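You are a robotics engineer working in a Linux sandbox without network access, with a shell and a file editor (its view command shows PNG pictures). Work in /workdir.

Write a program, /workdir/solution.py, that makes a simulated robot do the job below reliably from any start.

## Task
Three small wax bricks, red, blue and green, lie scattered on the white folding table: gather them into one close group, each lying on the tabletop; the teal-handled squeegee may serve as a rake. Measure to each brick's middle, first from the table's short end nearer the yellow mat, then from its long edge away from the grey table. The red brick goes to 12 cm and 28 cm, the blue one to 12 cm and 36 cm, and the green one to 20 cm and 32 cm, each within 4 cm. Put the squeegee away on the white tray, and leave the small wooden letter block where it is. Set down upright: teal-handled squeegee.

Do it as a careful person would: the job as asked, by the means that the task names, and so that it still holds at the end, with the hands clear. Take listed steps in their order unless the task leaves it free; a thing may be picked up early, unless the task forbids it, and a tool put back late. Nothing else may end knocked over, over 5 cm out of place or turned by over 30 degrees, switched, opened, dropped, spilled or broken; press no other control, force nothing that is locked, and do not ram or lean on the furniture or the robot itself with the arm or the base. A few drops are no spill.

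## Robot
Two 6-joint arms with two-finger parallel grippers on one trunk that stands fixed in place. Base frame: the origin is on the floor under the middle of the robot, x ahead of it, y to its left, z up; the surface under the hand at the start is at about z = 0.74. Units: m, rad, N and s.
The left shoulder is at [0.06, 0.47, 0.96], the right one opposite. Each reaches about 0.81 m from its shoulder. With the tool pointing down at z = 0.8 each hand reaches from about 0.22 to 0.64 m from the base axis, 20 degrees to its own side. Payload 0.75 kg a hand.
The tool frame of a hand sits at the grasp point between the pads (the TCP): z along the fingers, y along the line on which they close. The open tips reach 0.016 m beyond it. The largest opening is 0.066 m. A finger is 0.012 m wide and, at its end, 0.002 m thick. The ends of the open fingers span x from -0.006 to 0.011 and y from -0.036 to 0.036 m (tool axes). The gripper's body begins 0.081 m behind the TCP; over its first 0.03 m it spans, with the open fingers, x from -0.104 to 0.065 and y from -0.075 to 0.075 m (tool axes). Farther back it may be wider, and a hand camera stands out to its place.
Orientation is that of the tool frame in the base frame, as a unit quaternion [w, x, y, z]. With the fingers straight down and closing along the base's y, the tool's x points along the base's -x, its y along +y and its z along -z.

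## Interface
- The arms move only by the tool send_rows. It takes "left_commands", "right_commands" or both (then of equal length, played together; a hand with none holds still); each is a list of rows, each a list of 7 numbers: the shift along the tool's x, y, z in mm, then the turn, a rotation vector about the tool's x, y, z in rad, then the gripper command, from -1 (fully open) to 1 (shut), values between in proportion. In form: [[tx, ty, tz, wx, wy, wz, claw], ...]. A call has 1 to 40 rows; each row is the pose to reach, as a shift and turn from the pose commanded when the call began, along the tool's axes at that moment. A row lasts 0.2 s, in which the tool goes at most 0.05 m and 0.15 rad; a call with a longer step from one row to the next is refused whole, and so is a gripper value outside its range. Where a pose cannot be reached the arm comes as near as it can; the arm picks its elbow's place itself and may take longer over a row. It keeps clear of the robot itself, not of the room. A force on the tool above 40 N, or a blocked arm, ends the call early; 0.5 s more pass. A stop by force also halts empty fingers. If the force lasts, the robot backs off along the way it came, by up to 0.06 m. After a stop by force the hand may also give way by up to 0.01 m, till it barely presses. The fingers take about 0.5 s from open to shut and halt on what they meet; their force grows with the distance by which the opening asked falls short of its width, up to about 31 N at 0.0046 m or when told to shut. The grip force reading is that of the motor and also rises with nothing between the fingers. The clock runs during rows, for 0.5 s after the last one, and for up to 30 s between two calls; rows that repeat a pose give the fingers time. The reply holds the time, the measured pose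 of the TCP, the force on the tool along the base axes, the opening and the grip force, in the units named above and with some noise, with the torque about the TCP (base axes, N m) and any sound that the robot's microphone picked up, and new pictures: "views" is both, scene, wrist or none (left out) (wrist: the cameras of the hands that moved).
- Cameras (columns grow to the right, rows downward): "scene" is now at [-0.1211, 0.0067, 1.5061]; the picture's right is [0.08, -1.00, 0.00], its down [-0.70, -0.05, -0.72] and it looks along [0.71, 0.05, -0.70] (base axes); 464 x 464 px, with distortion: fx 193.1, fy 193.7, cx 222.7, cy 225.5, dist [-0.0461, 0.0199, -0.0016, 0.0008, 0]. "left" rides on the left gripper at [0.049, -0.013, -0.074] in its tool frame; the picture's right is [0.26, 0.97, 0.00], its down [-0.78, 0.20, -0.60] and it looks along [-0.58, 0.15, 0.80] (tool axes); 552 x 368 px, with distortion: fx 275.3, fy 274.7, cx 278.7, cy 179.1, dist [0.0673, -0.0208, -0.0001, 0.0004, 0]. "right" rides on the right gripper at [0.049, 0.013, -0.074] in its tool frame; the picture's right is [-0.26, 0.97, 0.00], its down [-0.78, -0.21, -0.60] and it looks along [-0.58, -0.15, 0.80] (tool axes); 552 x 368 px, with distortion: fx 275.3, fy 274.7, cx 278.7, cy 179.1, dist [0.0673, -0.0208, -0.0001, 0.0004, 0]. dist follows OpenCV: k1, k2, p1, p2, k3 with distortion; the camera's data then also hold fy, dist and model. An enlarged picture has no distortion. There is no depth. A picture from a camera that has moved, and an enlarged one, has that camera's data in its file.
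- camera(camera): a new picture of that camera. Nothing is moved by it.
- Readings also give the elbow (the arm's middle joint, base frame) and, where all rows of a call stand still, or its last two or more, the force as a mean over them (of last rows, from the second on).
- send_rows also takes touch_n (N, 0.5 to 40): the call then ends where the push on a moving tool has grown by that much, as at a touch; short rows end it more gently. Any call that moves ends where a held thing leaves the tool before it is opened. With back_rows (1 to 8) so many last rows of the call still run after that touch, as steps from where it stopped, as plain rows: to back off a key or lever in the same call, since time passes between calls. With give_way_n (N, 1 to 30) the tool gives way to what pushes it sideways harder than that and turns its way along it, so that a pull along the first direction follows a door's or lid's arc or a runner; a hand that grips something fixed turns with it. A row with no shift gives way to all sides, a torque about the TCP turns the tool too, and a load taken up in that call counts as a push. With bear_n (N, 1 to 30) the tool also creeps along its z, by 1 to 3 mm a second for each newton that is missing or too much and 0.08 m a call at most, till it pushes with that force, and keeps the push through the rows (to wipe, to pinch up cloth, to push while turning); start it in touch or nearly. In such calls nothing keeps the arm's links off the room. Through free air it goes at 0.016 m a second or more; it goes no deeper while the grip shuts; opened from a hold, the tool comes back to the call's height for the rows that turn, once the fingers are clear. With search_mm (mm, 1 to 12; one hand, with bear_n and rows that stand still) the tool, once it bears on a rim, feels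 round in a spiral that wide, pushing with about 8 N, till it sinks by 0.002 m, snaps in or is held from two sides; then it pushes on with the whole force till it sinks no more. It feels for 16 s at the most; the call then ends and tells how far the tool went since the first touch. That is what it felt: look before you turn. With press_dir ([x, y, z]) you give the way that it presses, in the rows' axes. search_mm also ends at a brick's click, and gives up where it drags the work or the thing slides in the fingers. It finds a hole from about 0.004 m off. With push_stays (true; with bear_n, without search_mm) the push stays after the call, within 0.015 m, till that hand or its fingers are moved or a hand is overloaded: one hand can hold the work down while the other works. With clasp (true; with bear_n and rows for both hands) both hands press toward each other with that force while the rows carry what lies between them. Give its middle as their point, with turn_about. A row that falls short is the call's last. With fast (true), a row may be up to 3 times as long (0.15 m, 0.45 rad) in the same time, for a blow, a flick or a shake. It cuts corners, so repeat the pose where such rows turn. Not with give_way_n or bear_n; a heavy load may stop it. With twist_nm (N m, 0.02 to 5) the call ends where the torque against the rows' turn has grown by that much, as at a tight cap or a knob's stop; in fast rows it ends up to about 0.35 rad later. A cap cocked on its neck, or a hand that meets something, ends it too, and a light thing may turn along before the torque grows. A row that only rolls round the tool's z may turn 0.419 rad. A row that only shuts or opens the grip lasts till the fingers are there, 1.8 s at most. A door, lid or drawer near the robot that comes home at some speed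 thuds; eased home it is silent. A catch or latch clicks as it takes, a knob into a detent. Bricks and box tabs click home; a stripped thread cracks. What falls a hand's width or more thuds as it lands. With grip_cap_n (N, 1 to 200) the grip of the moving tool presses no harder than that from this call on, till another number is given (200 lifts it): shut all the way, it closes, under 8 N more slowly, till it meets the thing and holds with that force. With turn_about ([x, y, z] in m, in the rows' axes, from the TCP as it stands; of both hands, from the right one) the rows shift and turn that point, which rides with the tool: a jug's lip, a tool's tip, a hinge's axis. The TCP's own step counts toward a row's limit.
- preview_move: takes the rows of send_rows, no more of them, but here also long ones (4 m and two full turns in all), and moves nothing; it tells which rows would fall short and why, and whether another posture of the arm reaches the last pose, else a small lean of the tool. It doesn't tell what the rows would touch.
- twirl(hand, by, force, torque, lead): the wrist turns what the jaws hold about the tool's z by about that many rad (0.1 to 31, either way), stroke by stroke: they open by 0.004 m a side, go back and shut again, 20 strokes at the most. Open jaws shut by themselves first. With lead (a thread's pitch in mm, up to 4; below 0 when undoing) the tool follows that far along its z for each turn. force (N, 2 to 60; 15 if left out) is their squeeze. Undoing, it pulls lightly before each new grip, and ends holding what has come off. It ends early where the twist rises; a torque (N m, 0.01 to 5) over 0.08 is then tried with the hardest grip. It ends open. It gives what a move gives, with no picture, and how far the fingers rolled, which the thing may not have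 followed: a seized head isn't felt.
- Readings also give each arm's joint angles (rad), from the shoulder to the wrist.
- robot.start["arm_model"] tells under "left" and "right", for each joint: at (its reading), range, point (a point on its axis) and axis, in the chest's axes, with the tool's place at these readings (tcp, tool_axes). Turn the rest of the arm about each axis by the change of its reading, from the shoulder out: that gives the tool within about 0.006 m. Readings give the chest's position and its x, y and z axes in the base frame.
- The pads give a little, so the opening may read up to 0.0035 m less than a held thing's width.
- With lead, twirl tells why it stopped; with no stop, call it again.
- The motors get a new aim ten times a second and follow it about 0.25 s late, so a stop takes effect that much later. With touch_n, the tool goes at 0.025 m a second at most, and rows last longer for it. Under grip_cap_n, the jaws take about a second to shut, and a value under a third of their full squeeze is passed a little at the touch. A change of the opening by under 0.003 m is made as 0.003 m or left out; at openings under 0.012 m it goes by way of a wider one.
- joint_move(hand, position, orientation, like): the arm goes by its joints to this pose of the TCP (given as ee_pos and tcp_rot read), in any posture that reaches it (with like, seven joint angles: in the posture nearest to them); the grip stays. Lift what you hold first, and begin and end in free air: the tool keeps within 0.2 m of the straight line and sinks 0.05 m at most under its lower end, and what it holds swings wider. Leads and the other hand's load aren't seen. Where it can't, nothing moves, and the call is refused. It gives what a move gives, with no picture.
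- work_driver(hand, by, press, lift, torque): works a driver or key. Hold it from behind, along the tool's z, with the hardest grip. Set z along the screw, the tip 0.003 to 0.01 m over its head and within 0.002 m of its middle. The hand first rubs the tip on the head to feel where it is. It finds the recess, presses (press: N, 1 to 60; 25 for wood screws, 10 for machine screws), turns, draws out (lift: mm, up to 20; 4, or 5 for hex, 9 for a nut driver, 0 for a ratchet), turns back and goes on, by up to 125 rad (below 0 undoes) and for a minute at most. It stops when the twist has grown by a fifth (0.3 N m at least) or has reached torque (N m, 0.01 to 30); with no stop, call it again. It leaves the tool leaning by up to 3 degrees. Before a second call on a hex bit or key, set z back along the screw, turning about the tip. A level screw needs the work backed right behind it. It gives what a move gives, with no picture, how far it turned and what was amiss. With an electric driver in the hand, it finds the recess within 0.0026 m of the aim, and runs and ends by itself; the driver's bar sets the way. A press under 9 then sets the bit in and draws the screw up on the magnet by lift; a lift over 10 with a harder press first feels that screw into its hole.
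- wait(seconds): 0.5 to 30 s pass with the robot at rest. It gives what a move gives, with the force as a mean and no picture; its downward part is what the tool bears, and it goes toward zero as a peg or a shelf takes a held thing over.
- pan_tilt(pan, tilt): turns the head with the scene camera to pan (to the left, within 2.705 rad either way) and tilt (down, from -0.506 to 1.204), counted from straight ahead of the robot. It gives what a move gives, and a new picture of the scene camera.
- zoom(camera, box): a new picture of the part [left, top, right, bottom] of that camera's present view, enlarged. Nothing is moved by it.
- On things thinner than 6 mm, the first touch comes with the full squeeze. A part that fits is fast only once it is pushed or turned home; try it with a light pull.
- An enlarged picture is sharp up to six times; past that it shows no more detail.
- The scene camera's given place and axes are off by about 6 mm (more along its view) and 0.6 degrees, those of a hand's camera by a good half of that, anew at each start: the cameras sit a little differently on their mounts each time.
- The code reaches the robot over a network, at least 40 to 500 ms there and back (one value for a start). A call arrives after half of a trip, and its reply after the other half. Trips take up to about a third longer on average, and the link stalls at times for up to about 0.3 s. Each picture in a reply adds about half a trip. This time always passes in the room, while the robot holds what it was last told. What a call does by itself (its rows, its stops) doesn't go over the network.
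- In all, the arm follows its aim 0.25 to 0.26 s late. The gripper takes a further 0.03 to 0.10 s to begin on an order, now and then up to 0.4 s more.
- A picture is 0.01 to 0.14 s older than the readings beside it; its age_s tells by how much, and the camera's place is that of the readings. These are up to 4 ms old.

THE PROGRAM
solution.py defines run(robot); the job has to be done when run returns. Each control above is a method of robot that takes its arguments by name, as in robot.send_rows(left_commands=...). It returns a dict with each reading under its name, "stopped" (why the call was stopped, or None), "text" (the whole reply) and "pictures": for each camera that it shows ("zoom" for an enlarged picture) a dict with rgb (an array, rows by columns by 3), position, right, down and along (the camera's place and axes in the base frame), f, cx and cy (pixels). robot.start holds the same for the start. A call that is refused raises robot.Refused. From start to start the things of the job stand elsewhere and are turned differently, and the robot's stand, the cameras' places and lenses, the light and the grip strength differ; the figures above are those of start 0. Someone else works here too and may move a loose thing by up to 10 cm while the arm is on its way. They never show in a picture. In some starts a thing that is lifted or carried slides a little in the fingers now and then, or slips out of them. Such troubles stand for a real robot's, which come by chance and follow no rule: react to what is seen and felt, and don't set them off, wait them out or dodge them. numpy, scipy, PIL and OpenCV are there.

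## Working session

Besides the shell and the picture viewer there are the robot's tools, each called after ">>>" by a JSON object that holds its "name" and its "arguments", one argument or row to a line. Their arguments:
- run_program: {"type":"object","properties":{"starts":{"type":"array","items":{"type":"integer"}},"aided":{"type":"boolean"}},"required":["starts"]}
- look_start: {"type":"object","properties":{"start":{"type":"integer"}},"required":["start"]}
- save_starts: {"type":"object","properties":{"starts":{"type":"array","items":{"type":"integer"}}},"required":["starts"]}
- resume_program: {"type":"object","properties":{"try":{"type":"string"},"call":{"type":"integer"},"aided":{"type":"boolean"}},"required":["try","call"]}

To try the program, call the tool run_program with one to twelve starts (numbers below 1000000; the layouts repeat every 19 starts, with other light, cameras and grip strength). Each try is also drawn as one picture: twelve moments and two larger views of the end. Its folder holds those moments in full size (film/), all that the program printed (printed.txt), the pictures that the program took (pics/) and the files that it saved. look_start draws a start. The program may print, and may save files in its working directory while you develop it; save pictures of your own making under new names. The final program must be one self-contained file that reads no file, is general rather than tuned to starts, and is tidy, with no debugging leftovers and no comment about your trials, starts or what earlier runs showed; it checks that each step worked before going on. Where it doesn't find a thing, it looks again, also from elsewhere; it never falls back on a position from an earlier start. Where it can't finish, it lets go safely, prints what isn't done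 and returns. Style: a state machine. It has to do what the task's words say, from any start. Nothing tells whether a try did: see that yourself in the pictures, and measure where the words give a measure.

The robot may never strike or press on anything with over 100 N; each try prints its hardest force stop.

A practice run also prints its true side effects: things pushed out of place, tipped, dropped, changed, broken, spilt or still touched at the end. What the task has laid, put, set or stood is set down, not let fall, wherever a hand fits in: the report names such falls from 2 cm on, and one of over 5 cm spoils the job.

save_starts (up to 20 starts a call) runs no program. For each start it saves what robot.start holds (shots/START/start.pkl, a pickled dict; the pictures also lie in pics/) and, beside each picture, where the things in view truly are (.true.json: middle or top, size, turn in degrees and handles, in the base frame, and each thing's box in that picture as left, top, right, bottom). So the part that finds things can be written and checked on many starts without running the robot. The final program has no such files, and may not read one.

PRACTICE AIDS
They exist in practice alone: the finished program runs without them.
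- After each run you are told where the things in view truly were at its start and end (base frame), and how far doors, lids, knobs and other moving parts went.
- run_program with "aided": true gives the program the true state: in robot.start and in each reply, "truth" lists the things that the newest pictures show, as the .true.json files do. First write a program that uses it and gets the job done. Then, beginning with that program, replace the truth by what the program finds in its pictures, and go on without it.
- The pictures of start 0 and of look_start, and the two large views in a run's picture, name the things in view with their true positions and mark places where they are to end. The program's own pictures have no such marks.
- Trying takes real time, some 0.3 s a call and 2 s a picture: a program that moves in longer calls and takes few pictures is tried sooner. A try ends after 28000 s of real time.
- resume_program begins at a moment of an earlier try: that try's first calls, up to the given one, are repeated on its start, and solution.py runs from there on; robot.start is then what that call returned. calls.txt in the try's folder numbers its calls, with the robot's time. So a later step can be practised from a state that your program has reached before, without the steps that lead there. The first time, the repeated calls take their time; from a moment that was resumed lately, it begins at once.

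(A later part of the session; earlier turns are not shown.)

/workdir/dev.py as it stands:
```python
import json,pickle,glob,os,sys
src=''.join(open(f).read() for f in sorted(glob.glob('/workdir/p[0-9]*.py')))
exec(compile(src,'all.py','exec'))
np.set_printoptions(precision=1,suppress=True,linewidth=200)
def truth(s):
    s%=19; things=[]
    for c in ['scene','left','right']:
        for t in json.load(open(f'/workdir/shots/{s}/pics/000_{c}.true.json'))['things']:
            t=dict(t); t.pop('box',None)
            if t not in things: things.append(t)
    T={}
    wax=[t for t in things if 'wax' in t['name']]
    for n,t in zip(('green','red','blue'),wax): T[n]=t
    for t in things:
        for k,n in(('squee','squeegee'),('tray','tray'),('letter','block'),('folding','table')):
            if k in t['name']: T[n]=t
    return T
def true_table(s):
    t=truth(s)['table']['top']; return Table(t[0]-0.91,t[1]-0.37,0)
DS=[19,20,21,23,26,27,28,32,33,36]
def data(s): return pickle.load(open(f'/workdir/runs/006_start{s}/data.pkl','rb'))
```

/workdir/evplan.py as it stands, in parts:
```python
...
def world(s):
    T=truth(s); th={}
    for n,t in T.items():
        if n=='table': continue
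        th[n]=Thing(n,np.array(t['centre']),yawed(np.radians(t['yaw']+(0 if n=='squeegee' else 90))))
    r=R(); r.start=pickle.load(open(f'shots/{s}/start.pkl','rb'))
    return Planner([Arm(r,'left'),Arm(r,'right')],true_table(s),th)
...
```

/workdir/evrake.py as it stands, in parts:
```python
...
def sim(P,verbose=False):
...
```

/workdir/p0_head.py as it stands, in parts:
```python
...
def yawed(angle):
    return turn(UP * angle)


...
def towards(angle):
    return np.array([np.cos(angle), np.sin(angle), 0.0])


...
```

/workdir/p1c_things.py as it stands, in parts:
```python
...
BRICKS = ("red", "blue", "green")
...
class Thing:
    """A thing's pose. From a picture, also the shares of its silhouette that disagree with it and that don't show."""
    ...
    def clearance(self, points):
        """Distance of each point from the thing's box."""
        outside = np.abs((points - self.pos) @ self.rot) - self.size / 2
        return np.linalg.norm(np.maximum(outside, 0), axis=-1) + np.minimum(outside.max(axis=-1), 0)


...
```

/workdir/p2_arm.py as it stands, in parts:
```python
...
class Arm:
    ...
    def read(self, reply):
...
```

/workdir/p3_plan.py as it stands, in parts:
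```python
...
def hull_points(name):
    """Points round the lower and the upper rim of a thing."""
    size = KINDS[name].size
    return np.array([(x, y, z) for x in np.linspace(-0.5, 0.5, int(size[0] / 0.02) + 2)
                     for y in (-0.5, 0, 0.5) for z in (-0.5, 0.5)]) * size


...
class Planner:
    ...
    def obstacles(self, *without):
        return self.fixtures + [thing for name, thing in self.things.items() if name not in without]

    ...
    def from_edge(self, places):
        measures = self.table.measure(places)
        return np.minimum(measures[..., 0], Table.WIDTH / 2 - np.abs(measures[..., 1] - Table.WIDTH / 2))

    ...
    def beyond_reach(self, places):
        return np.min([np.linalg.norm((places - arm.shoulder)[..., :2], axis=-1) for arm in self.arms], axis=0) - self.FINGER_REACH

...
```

```bash
cd /workdir && cat p3_plan.py
```

```text
# ------------------------------------------------------------------ planning

GOALS = {"red": (0.12, 0.28), "blue": (0.12, 0.36), "green": (0.20, 0.32)}
TRAY_FLOOR = 0.012
PAD = np.array([0.0025, 0.0, 0.008])
TIP = np.array([0.0025, 0.0, 0.016])
HALF_TURN = yawed(np.pi)


def hand_points(opening):
    """Points on the fingers, the camera, the gripper's body and the wrist, in the tool's frame."""
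    fingers = [(x, side * y, 0.016 - d) for d in (0, 0.01, 0.02, 0.035, 0.05, 0.07) for side in (-1, 1)
               for x in (-0.006 - 0.2 * d, 0.011 + 0.2 * d) for y in (opening / 2, opening / 2 + 0.003 + 0.45 * d)]
    camera = [(x, y, -0.062) for x in (0.04, 0.06) for y in (-0.022, 0.022)]
    body = [(x, y, -0.081) for x in np.linspace(-0.104, 0.065, 7) for y in np.linspace(-0.075, 0.075, 6)]
    wrist = [(*(0.05 * towards(a)[:2]), z) for a in np.arange(6) * np.pi / 3 for z in (-0.15, -0.21)]
    return np.array(fingers + camera + body + wrist)


OPEN_HAND, SHUT_HAND = hand_points(Arm.FULL_OPENING), hand_points(0.0)


def hull_points(name):
    """Points round the lower and the upper rim of a thing."""
    size = KINDS[name].size
    return np.array([(x, y, z) for x in np.linspace(-0.5, 0.5, int(size[0] / 0.02) + 2)
                     for y in (-0.5, 0, 0.5) for z in (-0.5, 0.5)]) * size


def clearance(points, pos, rot, obstacles):
    """For a stack of poses: the least distance from `points`, which ride with the pose, to an obstacle."""
    placed = pos[:, None] + points @ rot.transpose(0, 2, 1)
    return np.min([thing.clearance(placed).min(axis=1) for thing in obstacles], axis=0)


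def crowding(gap):
    return np.where(gap > 0.005, 150 * np.maximum(0.025 - gap, 0), np.inf)


def straining(arm, pos, rot):
    """For a stack of tool poses: the cost of a long reach and of a flat lean."""
    return 35 * np.maximum(arm.stretch(pos, rot) - 0.55, 0) + 1.5 * np.arccos(np.clip(-rot[:, 2, 2], -1, 1)) ** 2


def cheapest(plans):
    return min(filter(None, plans), key=lambda plan: plan.cost, default=None)


class Grip:
    """An arm's hold across a thing's short side, `back` from its middle, the fingers leaning along its long side.

    `pos` and `rot` are the tool's pose in the thing's frame."""

    def __init__(self, arm, name, lean, back=0.0):
        self.arm, self.name, self.lean, self.back = arm, name, lean, back
        height = 0.03 + 0.025 * lean if name == "squeegee" else 0.003 + 0.008 * np.cos(lean) + 0.0085 * np.sin(lean)
        self.rot = tool_axes(0.0, lean)
        self.pos = np.array([-back, 0.0, height - KINDS[name].size[2] / 2]) - self.rot @ PAD
        self.key = (name, arm.side, round(lean, 1))

    def tool(self, pos, rot):
        return pos + rot @ self.pos, rot @ self.rot

    def held(self):
        """The pose of the thing in the fingers."""
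        rot = self.arm.rot @ self.rot.T
        return self.arm.pos - rot @ self.pos, rot

    def costs(self, pos, rot, obstacles):
        """How awkward this grip is for each of a stack of the thing's poses; infinite where it won't do."""
        pos, rot = self.tool(pos, rot)
        costs = np.full(len(pos), np.inf)
        fine = self.arm.at_ease(pos, rot, sideways=self.back > 0)
        if fine.any():
            pos, rot = pos[fine], rot[fine]
            gap = np.min([clearance(OPEN_HAND, pos - back * rot[:, :, 2], rot, obstacles) for back in (0, 0.04)], axis=0)
            costs[fine] = crowding(gap) + straining(self.arm, pos, rot) + 150 * self.back
        return costs


class Poses:
    """Poses in which a thing might be left, each with a cost."""

    def __init__(self, name, places, headings, costs, obstacles):
        self.pos = np.repeat(np.array(places), len(headings), axis=0)
        self.rot = np.tile(turn(np.outer(headings, UP)), (len(places), 1, 1))
        self.costs = np.ravel(costs) + crowding(clearance(hull_points(name), self.pos, self.rot, obstacles) - 0.004)

    def costs_for(self, grip, obstacles, flipped=False):
        costs, fine = self.costs.copy(), np.isfinite(self.costs)
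        costs[fine] += grip.costs(self.pos[fine], self.rot[fine] @ HALF_TURN if flipped else self.rot[fine], obstacles)
        return costs


class Carry:
    """A plan: take `thing` with `grip` and set it down as `target`; to rake, lead it from there through the poses of `stroke`."""

    def __init__(self, grip, thing, target, final, cost, stroke=()):
        self.grip, self.thing, self.target, self.final, self.cost, self.stroke = grip, thing, target, final, cost, stroke
        self.arm, self.key, self.detours = grip.arm, grip.key, 0


class Draw:
    """A plan: press the shut fingertips on a brick and slide it over the table by `shift`."""

    LEANS = np.array([tool_axes(0.0, lean) for lean in np.radians(np.arange(8, 45, 2))])
    EDGE = TIP + [0.0085, 0, 0]

    def __init__(self, arm, thing, swing):
        self.arm, self.thing, self.swing = arm, thing, swing
        self.key, self.spot, self.shift, self.cost = (thing.name, arm.side, "draw", swing), None, None, np.inf

    def aim_at(self, thing):
        """Choose the spot on the brick's top, near its middle if the arm allows: the tool's pose there, and its cost."""
        outward = towards(heading_of(thing.pos - self.arm.shoulder))
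        to_edge = 1 / np.max(np.abs(outward @ thing.rot) / (thing.size / 2))
        inward = np.arange(0, to_edge - 0.004, 0.002)
        spots = thing.height / 2 * UP - np.outer(inward, outward)
        pos, rot, costs = self.tool(thing.pos + spots)
        costs += 60 * inward + 400 * np.maximum(0.016 - (to_edge - inward), 0)
        best = costs.argmin()
        self.spot = spots[best]
        return pos[best], rot[best], costs[best]

    def tool(self, places):
        """For each place of the fingertips: the tool pose with the least strain, and that strain."""
        spans = np.array(places) - self.arm.shoulder
        rot = (turn(np.outer(np.arctan2(spans[:, 1], spans[:, 0]) + self.swing, UP))[:, None] @ self.LEANS).reshape(-1, 3, 3)
        pos = np.repeat(places, len(self.LEANS), axis=0) - rot @ self.EDGE
        extra = np.where(self.arm.at_ease(pos, rot), 0, np.where(self.arm.at_ease(pos, rot, strained=True), 3, np.inf))
        costs = straining(self.arm, pos, rot) + extra
        best = costs.reshape(len(places), -1).argmin(axis=1) + len(self.LEANS) * np.arange(len(places))
        return pos[best], rot[best], costs[best]


class Planner:
    """Chooses the next move for a thing by cost: reach, room for the hand, and the moves still to follow."""

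    ANOTHER_MOVE = 1.5
    FINGER_REACH = 0.7
    MIDDLE = np.array([0.4, 0.0])

    def __init__(self, arms, table, things):
        self.arms, self.table, self.things = arms, table, things
        self.failures = Counter()
        self.fixtures = [
            Thing("jars", table.point(0.72, Table.WIDTH + 0.265, 0.085), table.rot, size=(1.0, 0.5, 0.18)),
            Thing("robot's plate", np.array([-0.135, 0.0, 0.79]), np.eye(3), size=(0.6, 1.4, 0.09)),
        ]

    def obstacles(self, *without):
        return self.fixtures + [thing for name, thing in self.things.items() if name not in without]

    def over_tray(self, pos):
        tray = self.things.get("tray")
        return tray is not None and tray.clearance(np.r_[pos[:2], tray.pos[2]]) < 0

    def from_edge(self, places):
        measures = self.table.measure(places)
        return np.minimum(measures[..., 0], Table.WIDTH / 2 - np.abs(measures[..., 1] - Table.WIDTH / 2))

    def goal(self, name):
        if name in GOALS:
            return self.table.point(*GOALS[name], BRICK_SIZE[2] / 2)
        return np.r_[self.things["tray"].pos[:2], TABLE_Z + TRAY_FLOOR + KINDS[name].size[2] / 2]

    def grips(self, name):
        holds = ((0, 0), (12, 0), (24, 0), (34, 0), (44, 0.045)) if name == "squeegee" else ((0, 0), (15, 0), (25, 0), (35, 0))
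        return [Grip(arm, name, np.radians(lean), back) for arm in self.arms for lean, back in holds]

    def goal_poses(self, name, headings=np.arange(24) * np.pi / 12):
        if name == "squeegee":
            askew = np.radians([-33, -20, 0, 20, 33])
            headings = self.things["tray"].heading + np.r_[askew, askew + np.pi]
            return Poses(name, [self.goal(name)], headings, [0, 0.5, 0.8, 0.5, 0] * 2, self.obstacles(name, "tray"))
        shifts = [np.zeros(3)] + [radius * towards(a) for radius in (0.007, 0.014) for a in np.arange(8) * np.pi / 4]
        costs = np.add.outer(150 * np.linalg.norm(shifts, axis=1), 0.1 * np.abs(np.sin(2 * np.array(headings))))
        return Poses(name, self.goal(name) + shifts, headings, costs, self.obstacles(name))

    def free_poses(self, name, places, costs, headings=np.arange(18) * np.pi / 9):
        """Poses on the tabletop that leave the other things and their goals free."""
        inside = self.from_edge(places) > KINDS[name].size[0] / 2 + 0.015
        goals = [Thing(other, self.goal(other), np.eye(3), size=(0.06, 0.06, 0.018)) for other in BRICKS if other != name
                 and not (other in self.things and flat_distance(self.things[other].pos, self.goal(other)) < 0.04)]
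        return Poses(name, places[inside], headings, np.repeat(costs[inside], len(headings)), self.obstacles(name) + goals)

    def poses_round(self, name, middle, radius, step):
        """Free poses within `radius` of `middle`, the nearer the cheaper."""
        offsets = np.arange(-radius, radius + 1e-6, step)
        shifts = np.array([[x, y, 0.0] for x in offsets for y in offsets if np.hypot(x, y) < radius + 1e-6])
        places = np.r_[middle[:2], TABLE_Z + KINDS[name].size[2] / 2] + shifts
        return self.free_poses(name, places, np.linalg.norm(places - self.things[name].pos, axis=1))

    def pick(self, grip):
        """The cost of taking the thing with this grip, and its pose turned the way that suits."""
        thing = self.things[grip.name]
        if thing.tipped:
            return np.inf, thing
        rots = np.array([thing.rot, thing.rot @ HALF_TURN])
        obstacles = self.obstacles(grip.name, "tray" if self.over_tray(thing.pos) else None)
        costs = grip.costs(np.array([thing.pos] * 2), rots, obstacles)
        costs += 0.1 * (1 - rots[:, :, 0] @ towards(heading_of(thing.pos - grip.arm.shoulder)))
        return costs.min() + 2 * self.failures[grip.key], Thing(grip.name, thing.pos, rots[costs.argmin()])

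    def place(self, grip, poses, rot):
        """The cheapest of `poses` for a thing now turned as `rot`: its cost and the thing set down there."""
        costs = poses.costs_for(grip, self.obstacles(grip.name)) + 0.2 * (1 - poses.rot[:, :, 0] @ rot[:, 0])
        best = costs.argmin()
        return costs[best], Thing(grip.name, poses.pos[best], poses.rot[best])

    def carry(self, name, poses, final):
        best, plan = np.inf, None
        for grip in self.grips(name):
            cost, thing = self.pick(grip)
            if cost < best:
                more, target = self.place(grip, poses, thing.rot)
                if cost + more < best:
                    best, plan = cost + more, Carry(grip, thing, target, final, cost + more)
        return plan

    def onward(self, name, spots):
        """What it costs to carry the thing to its goal from each of `spots`."""
        goals, obstacles = self.goal_poses(name), self.obstacles(name)
        costs = np.full(len(spots.costs), np.inf)
        for grip in self.grips(name):
            last = goals.costs_for(grip, obstacles).min()
            if np.isfinite(last):
                for flipped in (False, True):
                    costs = np.minimum(costs, last + spots.costs_for(grip, obstacles, flipped))
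        return costs + self.ANOTHER_MOVE

    def relay(self, name):
        """A carry to a place between the arms from which another grip gets the thing to its goal."""
        if not any(np.isfinite(self.pick(grip)[0]) for grip in self.grips(name)):
            return None
        spots = self.poses_round(name, self.MIDDLE, 0.225, 0.025)
        spots.costs = self.onward(name, spots) + np.linalg.norm(spots.pos - self.goal(name), axis=1)
        return self.carry(name, spots, False)

    def draw(self, name):
        """A slide to the goal, to a place from which a grip gets it there, or at least nearer."""
        thing, goal, obstacles = self.things[name], self.goal(name), self.obstacles(name)
        places = thing.pos + np.array([length * towards(a) for length in np.arange(0.04, 0.25, 0.025) for a in np.arange(24) * np.pi / 12])
        goals, spots = self.goal_poses(name, [thing.heading]), self.free_poses(name, places, np.zeros(len(places)), [thing.heading])
        left_to_go = np.linalg.norm(spots.pos - goal, axis=1)
        ends = np.vstack([goals.pos, spots.pos])
        shifts = (ends - thing.pos) * [1, 1, 0]
        costs = np.r_[goals.costs, np.minimum(self.onward(name, spots) + left_to_go, 8 + spots.costs + 30 * left_to_go)]
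        slides = thing.pos + (shifts[:, None] * np.linspace(0.1, 0.9, 9)[:, None]).reshape(-1, 3)
        gaps = clearance(hull_points(name), np.vstack([thing.pos, slides]), thing.rot[None], obstacles)
        costs += 1 + 4 * np.linalg.norm(shifts, axis=1) + 0.7 * crowding(gaps[1:].reshape(len(ends), -1).min(axis=1) + max(0.01 - gaps[0], 0))
        best = None
        for plan in (Draw(arm, thing, swing) for arm in self.arms for swing in (0, -0.4, 0.4)):
            own = plan.aim_at(thing)[2] + 0.5 * abs(plan.swing) + 2 * self.failures[plan.key]
            if not np.isfinite(own):
                continue
            totals = own + costs + 0.5 * plan.tool(ends + plan.spot)[2]
            for index in np.argsort(totals)[:6]:
                pos, rot, strain = plan.tool(thing.pos + plan.spot + np.outer(np.linspace(0, 1, 8), shifts[index]))
                cost = totals[index] + 0.5 * crowding(clearance(SHUT_HAND, pos, rot, obstacles).min())
                if cost < plan.cost and np.isfinite(strain).all():
                    plan.shift, plan.cost = shifts[index], cost
            best = plan if plan.cost < (best.cost if best else np.inf) else best
        return best

    def beyond_reach(self, places):
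        return np.min([np.linalg.norm((places - arm.shoulder)[..., :2], axis=-1) for arm in self.arms], axis=0) - self.FINGER_REACH

    def stroke(self, grip, brick):
        """The cost and the poses of the best sideways sweep by which the squeegee's far end brings a brick nearer."""
        obstacles, (length, thickness, height) = self.obstacles(brick.name, grip.name), KINDS[grip.name].size
        bearing, travel = heading_of(brick.pos - grip.arm.shoulder), np.arange(12) * 0.025
        best = np.inf, ()
        for side, swing, bend in product((-1, 1), np.radians(np.arange(-10, 41, 5)), (0.0, 1.0, 2.0)):
            rots = turn(np.outer(bearing + side * (swing + bend * travel), UP))
            outward, face = rots[:, :, 0], side * rots[:, :, 1]
            steps = travel[1] * (face - 0.1 * outward)
            path = brick.pos + np.cumsum(steps, axis=0) - steps[0]
            corner = brick.rot @ (np.sign(-face[0] @ brick.rot) * brick.size / 2)
            # The brick rolls over the corner that the blade meets first, so the blade must reach past it by that much more.
            cover = 0.028 + (max(corner @ outward[0] + 0.026, 0) if corner @ outward[0] < 0.008 else 0)
            gaps = np.r_[0.018 - corner @ face[0], np.full(len(travel) - 1, 0.026)]
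            places = path - (length / 2 - cover) * outward - (gaps + thickness / 2)[:, None] * face + (height - brick.height) / 2 * UP
            room = np.min([self.from_edge(path) - 0.1] + [thing.clearance(path) - 0.03 for thing in obstacles], axis=0)
            room = np.minimum(room + max(0.015 - room[0], 0), clearance(hull_points(grip.name), places, rots, obstacles))
            costs = np.maximum.accumulate(grip.costs(places, rots, obstacles) + crowding(room))
            left_to_go = np.maximum(self.beyond_reach(path), -0.03)
            costs += np.where(left_to_go < left_to_go[0] - 0.015, 100 * left_to_go + 5 * travel, np.inf)
            end = costs.argmin()
            if costs[end] < best[0]:
                stroke = [Thing(grip.name, place, rot) for place, rot in zip(places[:end + 1], rots)]
                best = costs[end], stroke + [Thing(grip.name, places[end] - 0.02 * face[end], rots[end])]
        return best

    def rake(self, name):
        """A stroke with the squeegee, held by its end; where it can't be taken so, first a carry that turns it."""
        plans = []
        for grip in (grip for grip in self.grips("squeegee") if grip.back):
            cost, stroke = self.stroke(grip, self.things[name])
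            more, thing = self.pick(grip)
            if np.isfinite(cost + more):
                plans.append(Carry(grip, thing, stroke[0], False, cost + more, stroke[1:]))
            elif np.isfinite(cost):
                spots, obstacles = self.poses_round(grip.name, self.MIDDLE, 0.225, 0.025), self.obstacles(grip.name)
                spots.costs = cost + np.minimum(spots.costs_for(grip, obstacles), spots.costs_for(grip, obstacles, flipped=True))
                plans.append(self.carry(grip.name, spots, False))
        return cheapest(plans)

    def next_move(self, name):
        direct = self.carry(name, self.goal_poses(name), True)
        if direct and direct.cost < 2.0:
            return direct
        slides = name in BRICKS and not self.over_tray(self.things[name].pos)
        plan = cheapest([direct, self.relay(name), slides and self.draw(name)])
        if slides and "squeegee" in self.things and self.beyond_reach(self.things[name].pos) > (0.025 if plan and self.tried(name) < 2 else -0.01):
            return self.rake(name) or plan
        return plan

    def in_the_way(self, name, place, movable, within):
        """The movable thing, other than the named one, that is nearest to `place` and within that distance."""
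        gaps = {other: self.things[other].clearance(place) for other in movable if other != name}
        return min((other for other in gaps if gaps[other] < within), key=gaps.get, default=None)

    def aside(self, name, away_from):
        """A carry that only takes a thing out of the way."""
        spots = self.poses_round(name, self.things[name].pos, 0.28, 0.04)
        spots.costs += np.where(np.linalg.norm(spots.pos - away_from, axis=1) > 0.16, 0, np.inf)
        return self.carry(name, spots, False)

    def next_plan(self, pending):
        """The thing to work on and the plan for it: the bricks first, clearing away what hinders them; then the squeegee."""
        bricks = [name for name in pending if name in BRICKS]
        blockers = {name: self.in_the_way(name, self.goal(name), pending, 0.035) for name in bricks}
        for name in bricks:
            plan = not blockers[name] and self.next_move(name)
            if plan:
                return name, plan
        for name in bricks:
            place = self.goal(name) if blockers[name] else self.things[name].pos
            blocker = self.in_the_way(name, place, pending, 0.1)
            plan = blocker and self.aside(blocker, place)
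            if plan:
                return name, plan
        return "squeegee", self.next_move("squeegee") if "squeegee" in pending and "tray" in self.things else None

    def tried(self, name):
        """How often the thing has been approached since it last moved."""
        return sum(count for key, count in self.failures.items() if key[0] == name)

    def forgive(self, name):
        self.failures = Counter({key: count for key, count in self.failures.items() if key[0] != name})

    def set_aside(self, plan, pos, rot):
        """Change the plan so that the thing in the hand goes to the free spot nearest to this pose."""
        spots = self.poses_round(plan.thing.name, pos, 0.15, 0.025)
        spots.costs += 30 * np.linalg.norm(spots.pos - pos, axis=1) + 5 * (1 - spots.rot[:, :, 0] @ rot[:, 0])
        cost, target = self.place(plan.grip, spots, rot)
        plan.final, plan.stroke = False, ()
        if np.isfinite(cost):
            plan.target = target

    def retarget(self, plan, offset, give_up):
        """A new place for a thing in the hand: its goal as things stand now, else the nearest free spot."""
        name, (pos, rot) = plan.thing.name, plan.grip.held()
        pos = pos - offset
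        plan.detours += 1
        go_on = plan.final and (not give_up or flat_distance(pos, self.goal(name)) < 0.1)
        cost, target = self.place(plan.grip, self.goal_poses(name), rot) if go_on else (np.inf, None)
        if np.isfinite(cost):
            plan.target = target
        else:
            self.set_aside(plan, pos, rot)

    def route(self, grip, start, end, leg):
        """Tool poses about `leg` apart by which a held thing goes from `start` to over `end`: low, and round things rather than over them."""
        if flat_distance(start[0], end[0]) < 0.02 and np.linalg.norm(turn_of(start[1].T @ end[1])) < 0.2:
            return []
        arm, obstacles = grip.arm, self.obstacles(grip.name)
        hull = np.vstack([(hull_points(grip.name) - grip.pos) @ turn([0, -droop, 0]) @ grip.rot for droop in {0.0, 6 * grip.back}])
        points = np.vstack([hand_points(KINDS[grip.name].size[1]), hull])
        postures = [arm.posture(arm.drawn_in(pos, rot), rot) for pos, rot in (start, end)]
        if any(joints is None for joints in postures):
            return None
        shares, corners = np.linspace(0, 1, 21), [0, 4, 16, 20]
        rots = np.array([arm.forward(postures[0] + share * (postures[1] - postures[0]))[1] for share in shares])
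        dips = np.maximum((hull @ end[1][2]).min() - (rots[:, 2] @ hull.T).min(axis=1) - 0.005, 0)
        sideways = towards(heading_of(end[0] - start[0]) + np.pi / 2)
        detours = (0.0, 0.04, -0.04, 0.08, -0.08, 0.13, -0.13)
        best, route = np.inf, None
        for lift, first, second in product((0.03, 0.045, 0.06, 0.1, 0.13), detours, detours):
            cost = 25 * lift + 2 * (abs(first) + abs(second))
            if cost > best:
                continue
            turns = start[0] + np.outer(shares[corners], end[0] - start[0]) + np.outer([0, first, second, 0], sideways)
            turns[:, 2] = np.maximum(TABLE_Z + lift - (hull @ end[1][2]).min(), end[0][2] + 0.02)
            turns = np.array([arm.drawn_in(pos, rot) for pos, rot in zip(turns, rots[corners])])
            way = np.column_stack([np.interp(shares, shares[corners], turns[:, axis]) for axis in range(3)]) + np.outer(dips, UP)
            if arm.stretch(way, rots).min() < 0.2 or self.from_edge(turns[1:3]).min() < min(0.04, self.from_edge(turns[[0, 3]]).min()):
                continue
            cost += 300 * max(0.016 - clearance(points, way, rots, obstacles).min(), 0)
            cost += 20 * max(0.012 - clearance(hull, way[2:-2] - 0.03 * UP, rots[2:-2], obstacles).min(), 0)
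            if cost < best:
                legs = np.r_[0, np.cumsum(np.linalg.norm(np.diff(way, axis=0), axis=1))] // leg
                best, route = cost, [(way[i], rots[i]) for i in range(len(way)) if i in corners or legs[i] > legs[i - 1]]
        return route
```

```bash
cd /workdir && cat p4_job.py
```

```text
# ------------------------------------------------------------------- the job

class Job:
    """The state machine: each state is a method that returns the next one."""

    TO_MOVE = BRICKS + ("squeegee",)
    TO_FIND = ("tray", "block") + TO_MOVE
    MOST_ATTEMPTS, MOST_SEARCHES, MOST_DETOURS = 10, 6, 3
    TRAVEL_Z = 0.96

    def __init__(self, robot):
        self.robot = robot
        self.arms = [Arm(robot, side) for side in ("left", "right")]
        self.overview = self.table = self.mend = self.planner = self.plan = None
        self.things = {}
        self.offset = np.zeros(3)  # from where the scene camera sees a thing to where the arm's readings put it
        self.attempts, self.searches = Counter(), Counter()

    def run(self):
        state = self.find_table
        while state:
            try:
                state = state()
            except self.robot.Refused:
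                state = self.give_up

    # -- looking

    def zoom(self, points):
        box = self.overview.box_round(points)
        return View(self.robot.zoom(camera="scene", box=box)["pictures"]["zoom"], self.mend)

    def work_area(self):
        return self.zoom(self.table.patch(0.0, 0.8))

    def close_up(self, place):
        return self.zoom(place + box_points((0.3, 0.3, 0.08), 0.0))

    def hand_view(self, arm):
        return View(self.robot.camera(camera=arm.side)["pictures"][arm.side])

    def other_views(self):
        """Close-ups of the table, then the hands' cameras looking across it from either side."""
        for along, across in product((0.2, 0.45, 0.7), (0.12, 0.37, 0.62)):
            yield self.close_up(self.table.point(along, across)), SCENE_SPREAD
        for arm in self.arms:
            side = np.sign(arm.shoulder[1])
            for x, y, heading in ((0.28, 0.3, -1.5), (0.42, 0.25, -1.0), (0.35, 0.2, 0.0)):
                if self.go(arm, np.array([x, side * y, self.TRAVEL_Z + 0.02]), tool_axes(side * heading)):
                    yield self.hand_view(arm), HAND_SPREAD
            self.park(arm)

    def on_table(self, place):
        along, across, _ = self.table.measure(place)
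        return -0.02 < along < 0.88 and -0.05 < across < Table.WIDTH

    def locate(self, view, name, spread=SCENE_SPREAD):
        if name == "tray":
            return find_tray(view, self.table, self.things.get(name))
        thing = find_thing(view, name, self.on_table, spread)
        if thing and self.planner.over_tray(thing.pos):
            thing = find_thing(view, name, self.on_table, spread, TABLE_Z + TRAY_FLOOR)
        if thing and name == "block" and thing.unseen > 0.3:  # the squeegee's thin blade has the block's colour
            return None
        return thing

    def missing(self):
        return [name for name in self.TO_FIND if name not in self.things and self.searches[name] < self.MOST_SEARCHES]

    def glance(self, held=None):
        """Look past the arm for things that have been moved, and note their new places."""
        view, moved = self.work_area(), False
        for name, thing in self.things.items():
            if name == "tray" or (name != held and has_left(view, thing, self.on_table)):
                seen = self.locate(view, name)
                if seen and flat_distance(seen.pos, thing.pos) > 0.012:
                    self.things[name], moved = seen, True
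        return moved

    def disturbed(self):
        """Whether things have been moved since the plan was made; after two vain approaches the hand's camera alone decides."""
        return self.planner.tried(self.plan.thing.name) <= 2 and self.glance()

    def sight(self, arm, thing, doubt):
        """The thing as the hand's camera sees it, in the frame of that arm's readings; None if it isn't as expected."""
        floor = thing.pos[2] - thing.height / 2
        seen = find_thing(self.hand_view(arm), thing.name, lambda place: flat_distance(place, thing.pos) < 0.12, HAND_SPREAD, floor)
        if seen and seen.rot[:, 0] @ thing.rot[:, 0] < 0:
            seen.rot = seen.rot @ HALF_TURN
        return seen if seen and flat_distance(seen.pos, thing.pos) < doubt and abs(wrap(seen.heading - thing.heading)) < 0.3 else None

    def slid_by(self, grip):
        """Look at the thing in the fingers and update the grip; how far it has slid down."""
        pos, rot = grip.held()
        held = refit(self.hand_view(grip.arm), grip.name, [(pos - drop * UP, rot) for drop in (0, 0.015, 0.03, 0.045)], HELD_SPREAD)
        if not held:
            return 0.0
        before, grip.pos = grip.pos, held.rot.T @ (grip.arm.pos - held.pos)
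        if not grip.back:  # held by its end it may droop, and the table levels it again
            grip.rot = held.rot.T @ grip.arm.rot
        return grip.pos[2] - before[2]

    def as_set_down(self):
        """The thing between the fingers as the scene camera sees it, or None."""
        target = self.plan.target
        return refit(self.close_up(target.pos), target.name, [(target.pos + 0.003 * UP, target.rot)], SET_DOWN_SPREAD)

    # -- moving

    def go(self, arm, pos, rot, pace=0.04):
        """A move through free air, taken up again where the joints' friction has stopped it."""
        return any(arm.move(pos, rot, pace) for _ in range(3))

    def park(self, arm):
        home = np.array([0.34, arm.shoulder[1], 1.02])
        if np.linalg.norm(arm.pos - home) < 0.03:
            return
        if arm.pos[2] < 0.85:
            self.go(arm, arm.drawn_in(arm.pos - 0.03 * arm.rot[:, 2] + 0.05 * UP, arm.rot), arm.rot, 0.025)
        if arm.pos[2] < self.TRAVEL_Z:
            rot = tool_axes(heading_of(-arm.rot[:, 0]))
            self.go(arm, arm.drawn_in(np.r_[arm.pos[:2], self.TRAVEL_Z], rot), rot)
        arm.claw = -1.0
        self.go(arm, home, tool_axes(0.0))

    def hover(self, arm, pos, rot):
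        """From the parked pose to a pose over the table."""
        upright = tool_axes(heading_of(-rot[:, 0]))
        return (self.go(arm, arm.drawn_in(np.r_[pos[:2], self.TRAVEL_Z], upright), upright)
                and self.go(arm, arm.drawn_in(pos, rot), rot))

    def holding(self):
        return -0.006 < self.plan.arm.opening - self.plan.thing.size[1] < 0.004

    def done(self, name):
        thing = self.things.get(name)
        if not thing or thing.tipped or (name == "squeegee" and "tray" not in self.things):
            return False
        return flat_distance(thing.pos, self.planner.goal(name)) < (0.024 if name in BRICKS else 0.012)

    # -- states

    def find_table(self):
        for arm in self.arms:
            self.park(arm)
        for pan, tilt in ((0.0, 0.9), (0.1, 0.8), (-0.1, 0.95)):
            self.overview = View(self.robot.pan_tilt(pan=pan, tilt=tilt)["pictures"]["scene"])
            sketch = sketch_table(self.overview)
            fit = sketch and fit_table(self.zoom, sketch)
            if fit:
                self.table, self.mend = fit
                self.planner = Planner(self.arms, self.table, self.things)
                return self.survey
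        return self.finish

    def survey(self):
        for arm in self.arms:
            self.park(arm)
        view = self.work_area()
        for name in self.TO_FIND:
            before, seen = self.things.get(name), self.locate(view, name)
            if before and seen and flat_distance(before.pos, seen.pos) > 0.02:
                self.planner.forgive(name)
            if seen:
                self.things[name] = seen
            elif name != "block":
                self.things.pop(name, None)
        return self.search if self.missing() else self.choose

    def search(self):
        for view, spread in self.other_views():
            for name in self.missing():
                seen = self.locate(view, name, spread)
                if seen:
                    self.things[name] = seen
            if not self.missing():
                break
        self.searches.update(self.missing() * 3)
        for arm in self.arms:
            self.park(arm)
        return self.choose

    def choose(self):
        pending = [name for name in self.TO_MOVE if name in self.things and not self.done(name) and self.attempts[name] < self.MOST_ATTEMPTS]
        name, self.plan = self.planner.next_plan(pending)
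        if not self.plan:
            return self.finish
        self.attempts[name] += 1
        self.planner.failures[self.plan.key] += 1
        return self.reach if isinstance(self.plan, Carry) else self.touch

    def reach(self):
        """Bring the open fingers round the thing, steering by the hand's camera."""
        grip, arm, thing = self.plan.grip, self.plan.arm, self.plan.thing
        far, near = (0.12, 0.075) if thing.name == "squeegee" else (0.10, 0.045)
        pos, rot = grip.tool(thing.pos, thing.rot)
        if not self.hover(arm, pos - far * rot[:, 2], rot) or self.disturbed():
            return self.survey
        for back, doubt in ((near, 0.05), (0.012, 0.02)):
            thing = self.sight(arm, thing, doubt)
            if not thing:
                return self.survey
            pos, rot = grip.tool(thing.pos, thing.rot)
            if not arm.settle(arm.drawn_in(pos - back * rot[:, 2], rot, strained=True), rot, 0.02):
                return self.survey
        if arm.touch_down(0.012, rot[:, 2]):
            arm.ease_off(0.002)
        self.offset = (thing.pos - self.plan.thing.pos) * [1, 1, 0.5]
        return self.grip

    def grip(self):
        self.plan.arm.set_opening(0.0)
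        if not self.holding():
            return self.let_go
        self.slid_by(self.plan.grip)
        return self.carry

    def carry(self):
        plan, grip, arm = self.plan, self.plan.grip, self.plan.arm
        watched, may_divert = grip.name == "squeegee", plan.detours < self.MOST_DETOURS
        route = self.planner.route(grip, (arm.pos - self.offset, arm.rot), grip.tool(plan.target.pos, plan.target.rot), 0.04 if watched else 1)
        if route is None:
            return self.put_down_here
        for pos, rot in route:
            pos = arm.drawn_in(pos + self.offset, rot, strained=True)
            any(arm.move(pos, rot, 0.02) or not self.holding() for _ in range(3))
            if not self.holding():
                return self.survey
            if watched and self.slid_by(grip) > 0.012 and may_divert:
                self.planner.retarget(plan, self.offset, give_up=True)
                return self.carry
        if self.glance(grip.name) and may_divert:
            self.planner.retarget(plan, self.offset, give_up=False)
            return self.carry
        return self.set_down

    def put_down_here(self):
        self.plan.arm.touch_down(0.15)
        return self.let_go

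    def set_down(self):
        plan, arm = self.plan, self.plan.arm
        pos, rot = plan.grip.tool(plan.target.pos + self.offset, plan.target.rot)
        self.go(arm, arm.drawn_in(pos + 0.012 * UP, rot, strained=True), rot, 0.012)
        landed = self.holding() and arm.touch_down(0.045)
        if not self.holding():
            return self.survey
        if not landed:
            return self.put_down_here
        if plan.stroke:
            return self.rake
        return self.centre if plan.final and plan.thing.name == "squeegee" else self.let_go

    def rake(self):
        """Sweep the blade just over the table, then take the squeegee back."""
        plan, arm = self.plan, self.plan.arm
        height = arm.pos[2] + 0.002
        arm.ease_off(0.002)
        for pose in plan.stroke:
            pos, rot = plan.grip.tool(pose.pos + self.offset, pose.rot)
            if not (arm.move(arm.drawn_in(np.r_[pos[:2], height], rot, strained=True), rot, 0.012) and self.holding()):
                break
        self.glance(plan.thing.name)
        self.planner.set_aside(plan, plan.thing.pos, plan.thing.rot)
        return self.carry

    def centre(self):
        """Shift the squeegee until its blade stands clear of the tray's rim."""
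        arm = self.plan.arm
        for _ in range(3):
            seen = self.as_set_down()
            if not seen:
                break
            shift = (self.things["tray"].pos - seen.foot) * [1, 1, 0]
            if np.linalg.norm(shift) < 0.004:
                break
            arm.ease_off(0.011)
            arm.move(arm.drawn_in(arm.pos + shift, arm.aim[1], strained=True), arm.aim[1])
            arm.touch_down(0.03)
        return self.let_go

    def let_go(self):
        plan, arm = self.plan, self.plan.arm
        watched = plan.thing.name == "squeegee" and self.holding()
        arm.ease_off()
        arm.set_opening(plan.thing.size[1] + 0.022)
        seen = watched and plan.detours < self.MOST_DETOURS and self.as_set_down()
        if seen and seen.tilt > 0.16:
            plan.detours += 1
            arm.set_opening(0.0)
            return self.centre if plan.final else self.let_go
        arm.move(arm.pos - 0.008 * arm.rot[:, 2], arm.aim[1], 0.012, in_touch=True)
        return self.survey

    def touch(self):
        """Set the shut fingertips on a brick, steering by the hand's camera."""
        plan, arm, thing = self.plan, self.plan.arm, self.plan.thing
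        way_in = plan.aim_at(thing)[1][:, 2]
        (pos,), (rot,), _ = plan.tool([thing.pos + plan.spot - 0.09 * way_in])
        if not self.hover(arm, pos, rot) or self.disturbed():
            return self.survey
        for back, height, doubt in ((0.04, 0.005, 0.05), (0.0, 0.01, 0.02)):
            thing = self.sight(arm, thing, doubt)
            if not thing or not np.isfinite(plan.aim_at(thing)[2]):
                return self.survey
            (pos,), (rot,), _ = plan.tool([thing.pos + plan.spot - back * way_in + height * UP])
            if not back:
                arm.set_opening(0.0)
            if not self.go(arm, arm.drawn_in(pos, rot, strained=True), rot, 0.02):
                return self.survey
        self.offset = thing.pos - plan.thing.pos
        return self.slide if arm.touch_down(0.03) else self.survey

    def slide(self):
        plan, arm = self.plan, self.plan.arm
        shares = np.linspace(0, 1, int(np.linalg.norm(plan.shift) / 0.05) + 2)[1:]
        for pos, rot, strain in zip(*plan.tool(plan.thing.pos + plan.spot + self.offset + np.outer(shares, plan.shift))):
            press = np.interp(flat_distance(pos, arm.shoulder), (0.4, 0.6), (0.004, 0.008))
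            if not (np.isfinite(strain) and arm.move(np.r_[pos[:2], arm.pos[2] - press], rot, 0.012, in_touch=True)):
                break
        arm.ease_off(0.015)
        return self.survey

    def give_up(self):
        if isinstance(self.plan, Carry) and self.holding():
            self.plan.arm.touch_down(0.15)
            self.plan.arm.ease_off()
            self.plan.arm.set_opening(Arm.FULL_OPENING)
        return self.finish

    def finish(self):
        for arm in self.arms:
            self.park(arm)
        for name in self.TO_MOVE:
            if not self.done(name):
                print(f"Not done: the {name} is not in its place.")
        return None


def run(robot):
    Job(robot).run()
```

```bash
cd /workdir && cat evplan.py && echo ------- && cat evrake.py && echo ------ && cat sc.py && cat dbg.py && nproc
```

```text
exec(open('dev.py').read())
import time
class R: pass
def world(s):
    T=truth(s); th={}
    for n,t in T.items():
        if n=='table': continue
        th[n]=Thing(n,np.array(t['centre']),yawed(np.radians(t['yaw']+(0 if n=='squeegee' else 90))))
    r=R(); r.start=pickle.load(open(f'shots/{s}/start.pkl','rb'))
    return Planner([Arm(r,'left'),Arm(r,'right')],true_table(s),th)
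def simulate(P):
    o=''
    for n in BRICKS+('squeegee',):
        o+=f' |{n[0]}:'
        for k in range(5):
            p=P.next_move(n)
            if p is None: o+=' NONE'; break
            if isinstance(p,Draw):
                rot=p.aim_at(p.thing)[1]
                o+=f' d{p.arm.side[0]}{np.degrees(np.arccos(-rot[2,2])):.0f}/{np.linalg.norm(p.shift)*100:.0f}[{p.cost:.1f}]'
                P.things[n]=Thing(n,p.thing.pos+p.shift,p.thing.rot)
            else:
                a=p.grip.tool(p.thing.pos,p.thing.rot); b=p.grip.tool(p.target.pos,p.target.rot); rt=P.route(p.grip,a,b,1)
                L=rt and sum(flat_distance(x[0],y[0]) for x,y in zip(rt,rt[1:]))-flat_distance(a[0],b[0])
                o+=f' {p.arm.side[0].upper()}{np.degrees(p.grip.lean):.0f}[{p.cost:.1f}]'+(f'^{(rt[0][0][2]-a[0][2])*100:.0f}'+(f'+{L*100:.0f}' if L>.005 else '') if rt else '^NOROUTE')
                P.things[n]=p.target
            e=flat_distance(P.things[n].pos,P.goal(n))
            if e<0.025:
                o+=f'(off{e*1000:.0f})' if e>.001 else ''; break
    return o
if __name__=='__main__':
  for s in range(19):
    P=world(s); t0=time.time(); print(f'{s:2d}',simulate(P),f'{time.time()-t0:.0f}s')
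-------
exec(open('evplan.py').read().split("def simulate")[0])
from multiprocessing import Pool
def sim(P,verbose=False):
    o=''; att=Counter()
    done=lambda n: flat_distance(P.things[n].pos,P.goal(n))<(0.024 if n in BRICKS else 0.012)
    for k in range(30):
        n,p=P.next_plan([n for n in BRICKS+('squeegee',) if not done(n) and att[n]<10])
        if not p: break
        att[n]+=1; P.failures[p.key]+=1; m=p.thing.name; before=P.things[m].pos
        if isinstance(p,Draw):
            o+=f' {n[0]}:d{p.arm.side[0]}{np.degrees(np.arccos(-p.aim_at(p.thing)[1][2,2])):.0f}/{1000*np.hypot(*p.spot[:2]):.0f}'
            P.things[m]=Thing(m,p.thing.pos+p.shift,p.thing.rot)
        else:
            a=p.grip.tool(p.thing.pos,p.thing.rot); b=p.grip.tool(p.target.pos,p.target.rot); rt=P.route(p.grip,a,b,0.04)
            o+=f' {n[0]}:{m[0] if m!=n else ""}{p.arm.side[0].upper()}{np.degrees(p.grip.lean):.0f}'+('' if rt is not None else '^NOROUTE')
            if rt and any(p.arm.posture(p.arm.drawn_in(x,r,True),r) is None for x,r in rt): o+='^BADWAY'
            if rt and p.grip.back: o+=f'^{max(x[2]-a[0][2] for x,r in rt)*100:.0f}t{np.degrees(max(np.arccos(np.clip((r@p.grip.rot.T)[2,2],-1,1)) for x,r in rt)):.0f}'
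            if p.stroke:
                e,l=p.stroke[-2],p.stroke[-1]; face=(e.pos-l.pos)/0.02
                q=e.pos+0.035*e.rot[:,0]+0.042*face; q[2]=0.749; P.things[n]=Thing(n,q,e.rot); P.forgive(n)
                o+=f'RAKE{len(p.stroke)-1}>{P.beyond_reach(q)+.7:.3f}'
                if any(p.arm.posture(*p.grip.tool(t.pos,t.rot)) is None for t in p.stroke[:-1]): o+='^BADSTROKE'
                P.set_aside(p,p.thing.pos,p.thing.rot)
            P.things[m]=p.target
        if flat_distance(before,P.things[m].pos)>0.02: P.forgive(m)
    return all(done(n) for n in BRICKS+('squeegee',)),o
def one(a):
    s,seed=a; P=world(s); rng=np.random.default_rng(seed*100+s)
    for _ in range(300):
        n=BRICKS[rng.integers(3)]; t=P.things[n]; q=t.pos+rng.uniform(.05,.1)*towards(rng.uniform(0,7))
        if P.beyond_reach(q)>0.015 and min(x.clearance(q) for x in P.obstacles(n))>0.045 and P.from_edge(q)>0.04: break
    else: return None
    P.things[n]=Thing(n,q,t.rot); t0=time.time(); ok,o=sim(P)
    return f'{"ok  " if ok else "FAIL"} {s:2d} {n[0]} {[round(float(v),2) for v in q[:2]]} r{P.beyond_reach(q)+.7:.3f}{o} {time.time()-t0:.0f}s'
if __name__=='__main__':
    with Pool(2) as p:
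        for r in p.imap(one,[(s,k) for k in range(int(sys.argv[1]),int(sys.argv[2])) for s in range(19)]):
            if r: print(r,flush=True)
------
from dev import *
import pickle
np.set_printoptions(precision=0,suppress=True)
for d in sorted(sum((glob.glob(f'runs/{a}_start*') for a in sys.argv[1:]),[]),key=lambda d:int(d.split('start')[-1])):
    s=int(d.split('start')[-1]); T,th,tb=pickle.load(open(d+'/end.pkl','rb')); tt=true_table(s); o=f'{s} L{s%19}'
    t=Table(*tb[0][:2],heading_of(tb[1][:,0]))
    o+=f' corner {(t.corner-tt.corner)[:2]*1000} own '+' '.join(f'{1000*flat_distance(th[n][0],t.point(*GOALS[n])):.0f}' if n in th else '-' for n in BRICKS)
    if T:
        wax=[x for x in T if 'wax' in x['name']]; o+=' true '
        for n in BRICKS:
            w=min(wax,key=lambda x:flat_distance(x['centre'],th[n][0])); o+=f"{1000*flat_distance(w['centre'],tt.point(*GOALS[n])):.0f} "
        q=[x for x in T if 'squee' in x['name']][0]; r=[x for x in T if 'tray' in x['name']][0]
        o+=f"sq {(np.array(q['centre'])-r['centre'])*1000} tilt {q.get('tilt')}"
    log=open(d+'/log.txt').read()
    print(o,'| plans',log.count('PLAN'),'none',log.count('sight None'),'seatnone',log.count('SEAT None'),'search',log.count('] search'),'notok',log.count('ok False'),'ND' if 'Not done' in log else '')


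# ---- debugging (development only)
import pickle, time
np.set_printoptions(precision=3, suppress=True, linewidth=200)
class Spy:
    def __init__(self, robot):
        self._r, self.start, self.Refused, self.n, self.clock = robot, robot.start, robot.Refused, 0, 0
        self.truth, self.last, self.state = robot.start.get("truth"), {}, None
        pickle.dump({k: v for k, v in robot.start.items() if k != "pictures"}, open("start.pkl", "wb"))
    def __getattr__(self, name):
        f = getattr(self._r, name)
        def call(**kw):
            r = f(**kw); self.n += 1
            self.clock = r.get("clock", self.clock)
            if r.get("truth"): self.truth = r["truth"]
            if r.get("stopped"): print(f"   #{self.n} STOPPED", r["stopped"])
            for line in r["text"].splitlines():
                if "sound" in line or "microphone" in line or "heard" in line: print(f"   #{self.n} SOUND", line)
            for k in r:
                if k.startswith(("left_", "right_")): self.last[k] = r[k]
            if r.get("pictures") and SAVE:
                pickle.dump(dict(self.last, state=self.state, **{k: v for k, v in r.items() if k in ("pictures", "truth")}), open(f"pic{self.n:03d}.pkl", "wb"))
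            return r
        return call
def _show(t):
    return "None" if t is None else f"{t.name} {t.pos} hd {np.degrees(t.heading):.0f} tilt {np.degrees(t.tilt):.1f} mis {t.misfit:.2f}"
def _run(self):
    state = self.find_table
    while state:
        name = state.__name__
        print(f"[{self.robot.clock:.0f}s #{self.robot.n}] {name}")
        self.robot.state = (name, self.plan and (self.plan.arm.side, self.plan.thing.name), {n: (t.pos, t.rot) for n, t in self.things.items()}, self.mend,
                            self.table and (self.table.corner, self.table.rot), getattr(self.plan, "target", None) and (self.plan.target.pos, self.plan.target.rot))
        state = state()
        if name == "survey":
            for t in self.things.values(): print("     ", _show(t))
        if name == "choose" and self.plan and state != self.finish:
            p = self.plan
            if isinstance(p, Carry): print("   PLAN carry", p.arm.side, f"lean {np.degrees(p.grip.lean):.0f} cost {p.cost:.1f} final {p.final}{' RAKE %d' % len(p.stroke) if p.stroke else ''}", _show(p.thing), "->", _show(p.target))
            else: print("   PLAN draw", p.arm.side, f"lean {np.degrees(np.arccos(-p.aim_at(p.thing)[1][2,2])):.0f} inward {1000*np.hypot(*p.spot[:2]):.0f} cost {p.cost:.1f}", _show(p.thing), p.shift)
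        if name == "grip": print("    opening", self.plan.arm.opening); self.zpick = self.plan.arm.pos[2] - self.plan.thing.pos[2]
        if name == "set_down":
            p = self.plan; print(f"    LAND {p.thing.name} {state.__name__} {1000 * (p.arm.pos[2] - p.grip.tool(p.target.pos + self.offset, p.target.rot)[0][2]):.1f} {1000 * (p.arm.pos[2] - p.target.pos[2] - self.zpick):.1f}")
Job.run = _run
_glance = Job.glance
def glance(self, *a, **k):
    old = dict(self.things); r = _glance(self, *a, **k)
    for n, t in self.things.items():
        if t is not old.get(n): print(f"    #{self.robot.n} MOVED", _show(old.get(n)), "->", _show(t))
    return r
Job.glance = glance
_slid = Job.slid_by
def slid_by(self, grip):
    r = _slid(self, grip)
    print(f"    #{self.robot.n} {'SLID' if r > 0.012 else 'held'} {r * 1000:.0f} grip {grip.pos * 1000}")
    return r
Job.slid_by = slid_by
_sight = Job.sight
def sight(self, arm, thing, *a, **k):
    s = _sight(self, arm, thing, *a, **k)
    print(f"    #{self.robot.n} sight", _show(s), "" if s is None else f"off {(s.pos - thing.pos) * 1000} up {np.degrees(s.rot[:2, 2])}")
    return s
Job.sight = sight
_asd = Job.as_set_down
def as_set_down(self):
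    s = _asd(self); tr = {t["name"]: t for t in (self.robot.truth or [])}
    print(f"    #{self.robot.n} SEAT", _show(s), "" if s is None else f"foot-tray {(s.foot - self.things['tray'].pos)[:2] * 1000}")
    q, t = tr.get("teal-handled squeegee"), tr.get("gesso tray")
    if q and t: print("        TRUE", (np.array(q["centre"]) - t["centre"]) * 1000, "tilt", q.get("tilt"), "askew", (q["yaw"] - t["yaw"]) % 180 - 90)
    return s
Job.as_set_down = as_set_down
_move = Arm.move
def move(self, pos, rot, *a, **k):
    ok = _move(self, pos, rot, *a, **k)
    if MOVES or not ok: print(f"      #{self.robot.n} move {self.side} {pos} ok {ok} err {np.round((self.pos - pos) * 1000, 1)} str {self.stretch(pos, rot):.3f} F {self.robot.last[self.side + '_wrist_force']} op {self.opening}")
    return ok
Arm.move = move
SAVE, MOVES = True, True
def run(robot):
    import io, sys, contextlib, traceback
    log = io.StringIO()
    with contextlib.redirect_stdout(log):
        try:
            job = Job(Spy(robot)); job.run()
        except Exception:
            print("CRASH", traceback.format_exc())
    open("log.txt", "w").write(log.getvalue())
    pickle.dump((job.robot.truth, {n: (t.pos, t.rot) for n, t in job.things.items()}, job.table and (job.table.corner, job.table.rot)), open("end.pkl", "wb"))
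    print("attempts", dict(job.attempts), "\n".join(l[:75] for l in log.getvalue().splitlines() if any(w in l for w in ("RAKE", "CRASH", "Error", "Not done", "MOVED", "STOPPED", "SOUND", "SLID")))[:500])
2
```

```bash
cd /workdir && cat > evrand.py <<'EOF'
exec(open('evrake.py').read().split("def one")[0])
def one(a):
    s,seed=a; P=world(s); rng=np.random.default_rng(seed*100+s)
    for _ in range(300):
        n=(BRICKS+('squeegee','squeegee','tray','tray'))[rng.integers(7)]; t=P.things[n]; q=t.pos+rng.uniform(.05,.1)*towards(rng.uniform(0,7))
        new=Thing(n,q,yawed(rng.uniform(-.5,.5))@t.rot)
        pts=hull_points(n)@new.rot.T+q
        if min(x.clearance(pts).min() for x in P.obstacles(n))>0.01 and min(new.clearance(x.pos) for x in P.obstacles(n))>0.02 and P.from_edge(pts).min()>0.01: break
    else: return None
    P.things[n]=new; t0=time.time(); ok,o=sim(P)
    return f'{"ok  " if ok else "FAIL"} {s:2d}/{seed} {n[:2]} {[round(float(v),2) for v in q[:2]]} r{P.beyond_reach(q)+.7:.3f}{o} {time.time()-t0:.0f}s'
if __name__=='__main__':
    with Pool(2) as p:
        for r in p.imap(one,[(s,k) for k in range(int(sys.argv[1]),int(sys.argv[2])) for s in range(19)]):
            if r: print(r,flush=True)
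EOF
OMP_NUM_THREADS=1 timeout 560 python3 evrand.py 0 8 > my/rand.txt; grep -c '^ok' my/rand.txt; grep -E 'FAIL|NOROUTE|BAD' my/rand.txt
```

```text
150
FAIL 15/3 tr [0.39, -0.05] r0.531 r:dr8/0 r:R0 b:dr34/0 b:dr24/0 b:dr30/0 b:dr22/0 b:dr30/0 b:dr22/0 b:dr30/0 b:dr22/0 b:dr30/0 b:dr22/0 g:dr18/0 g:dr8/0 g:dr8/0 g:dr8/0 g:dr8/0 g:dr8/0 g:dr8/0 g:dr8/0 g:dr8/0 g:dr8/0 s:R0 4s
FAIL  8/7 gr [0.78, -0.17] r0.781 r:R15 b:L35 g:sR44^9t30RAKE3>0.761 s:R0 s:L24 3s
```

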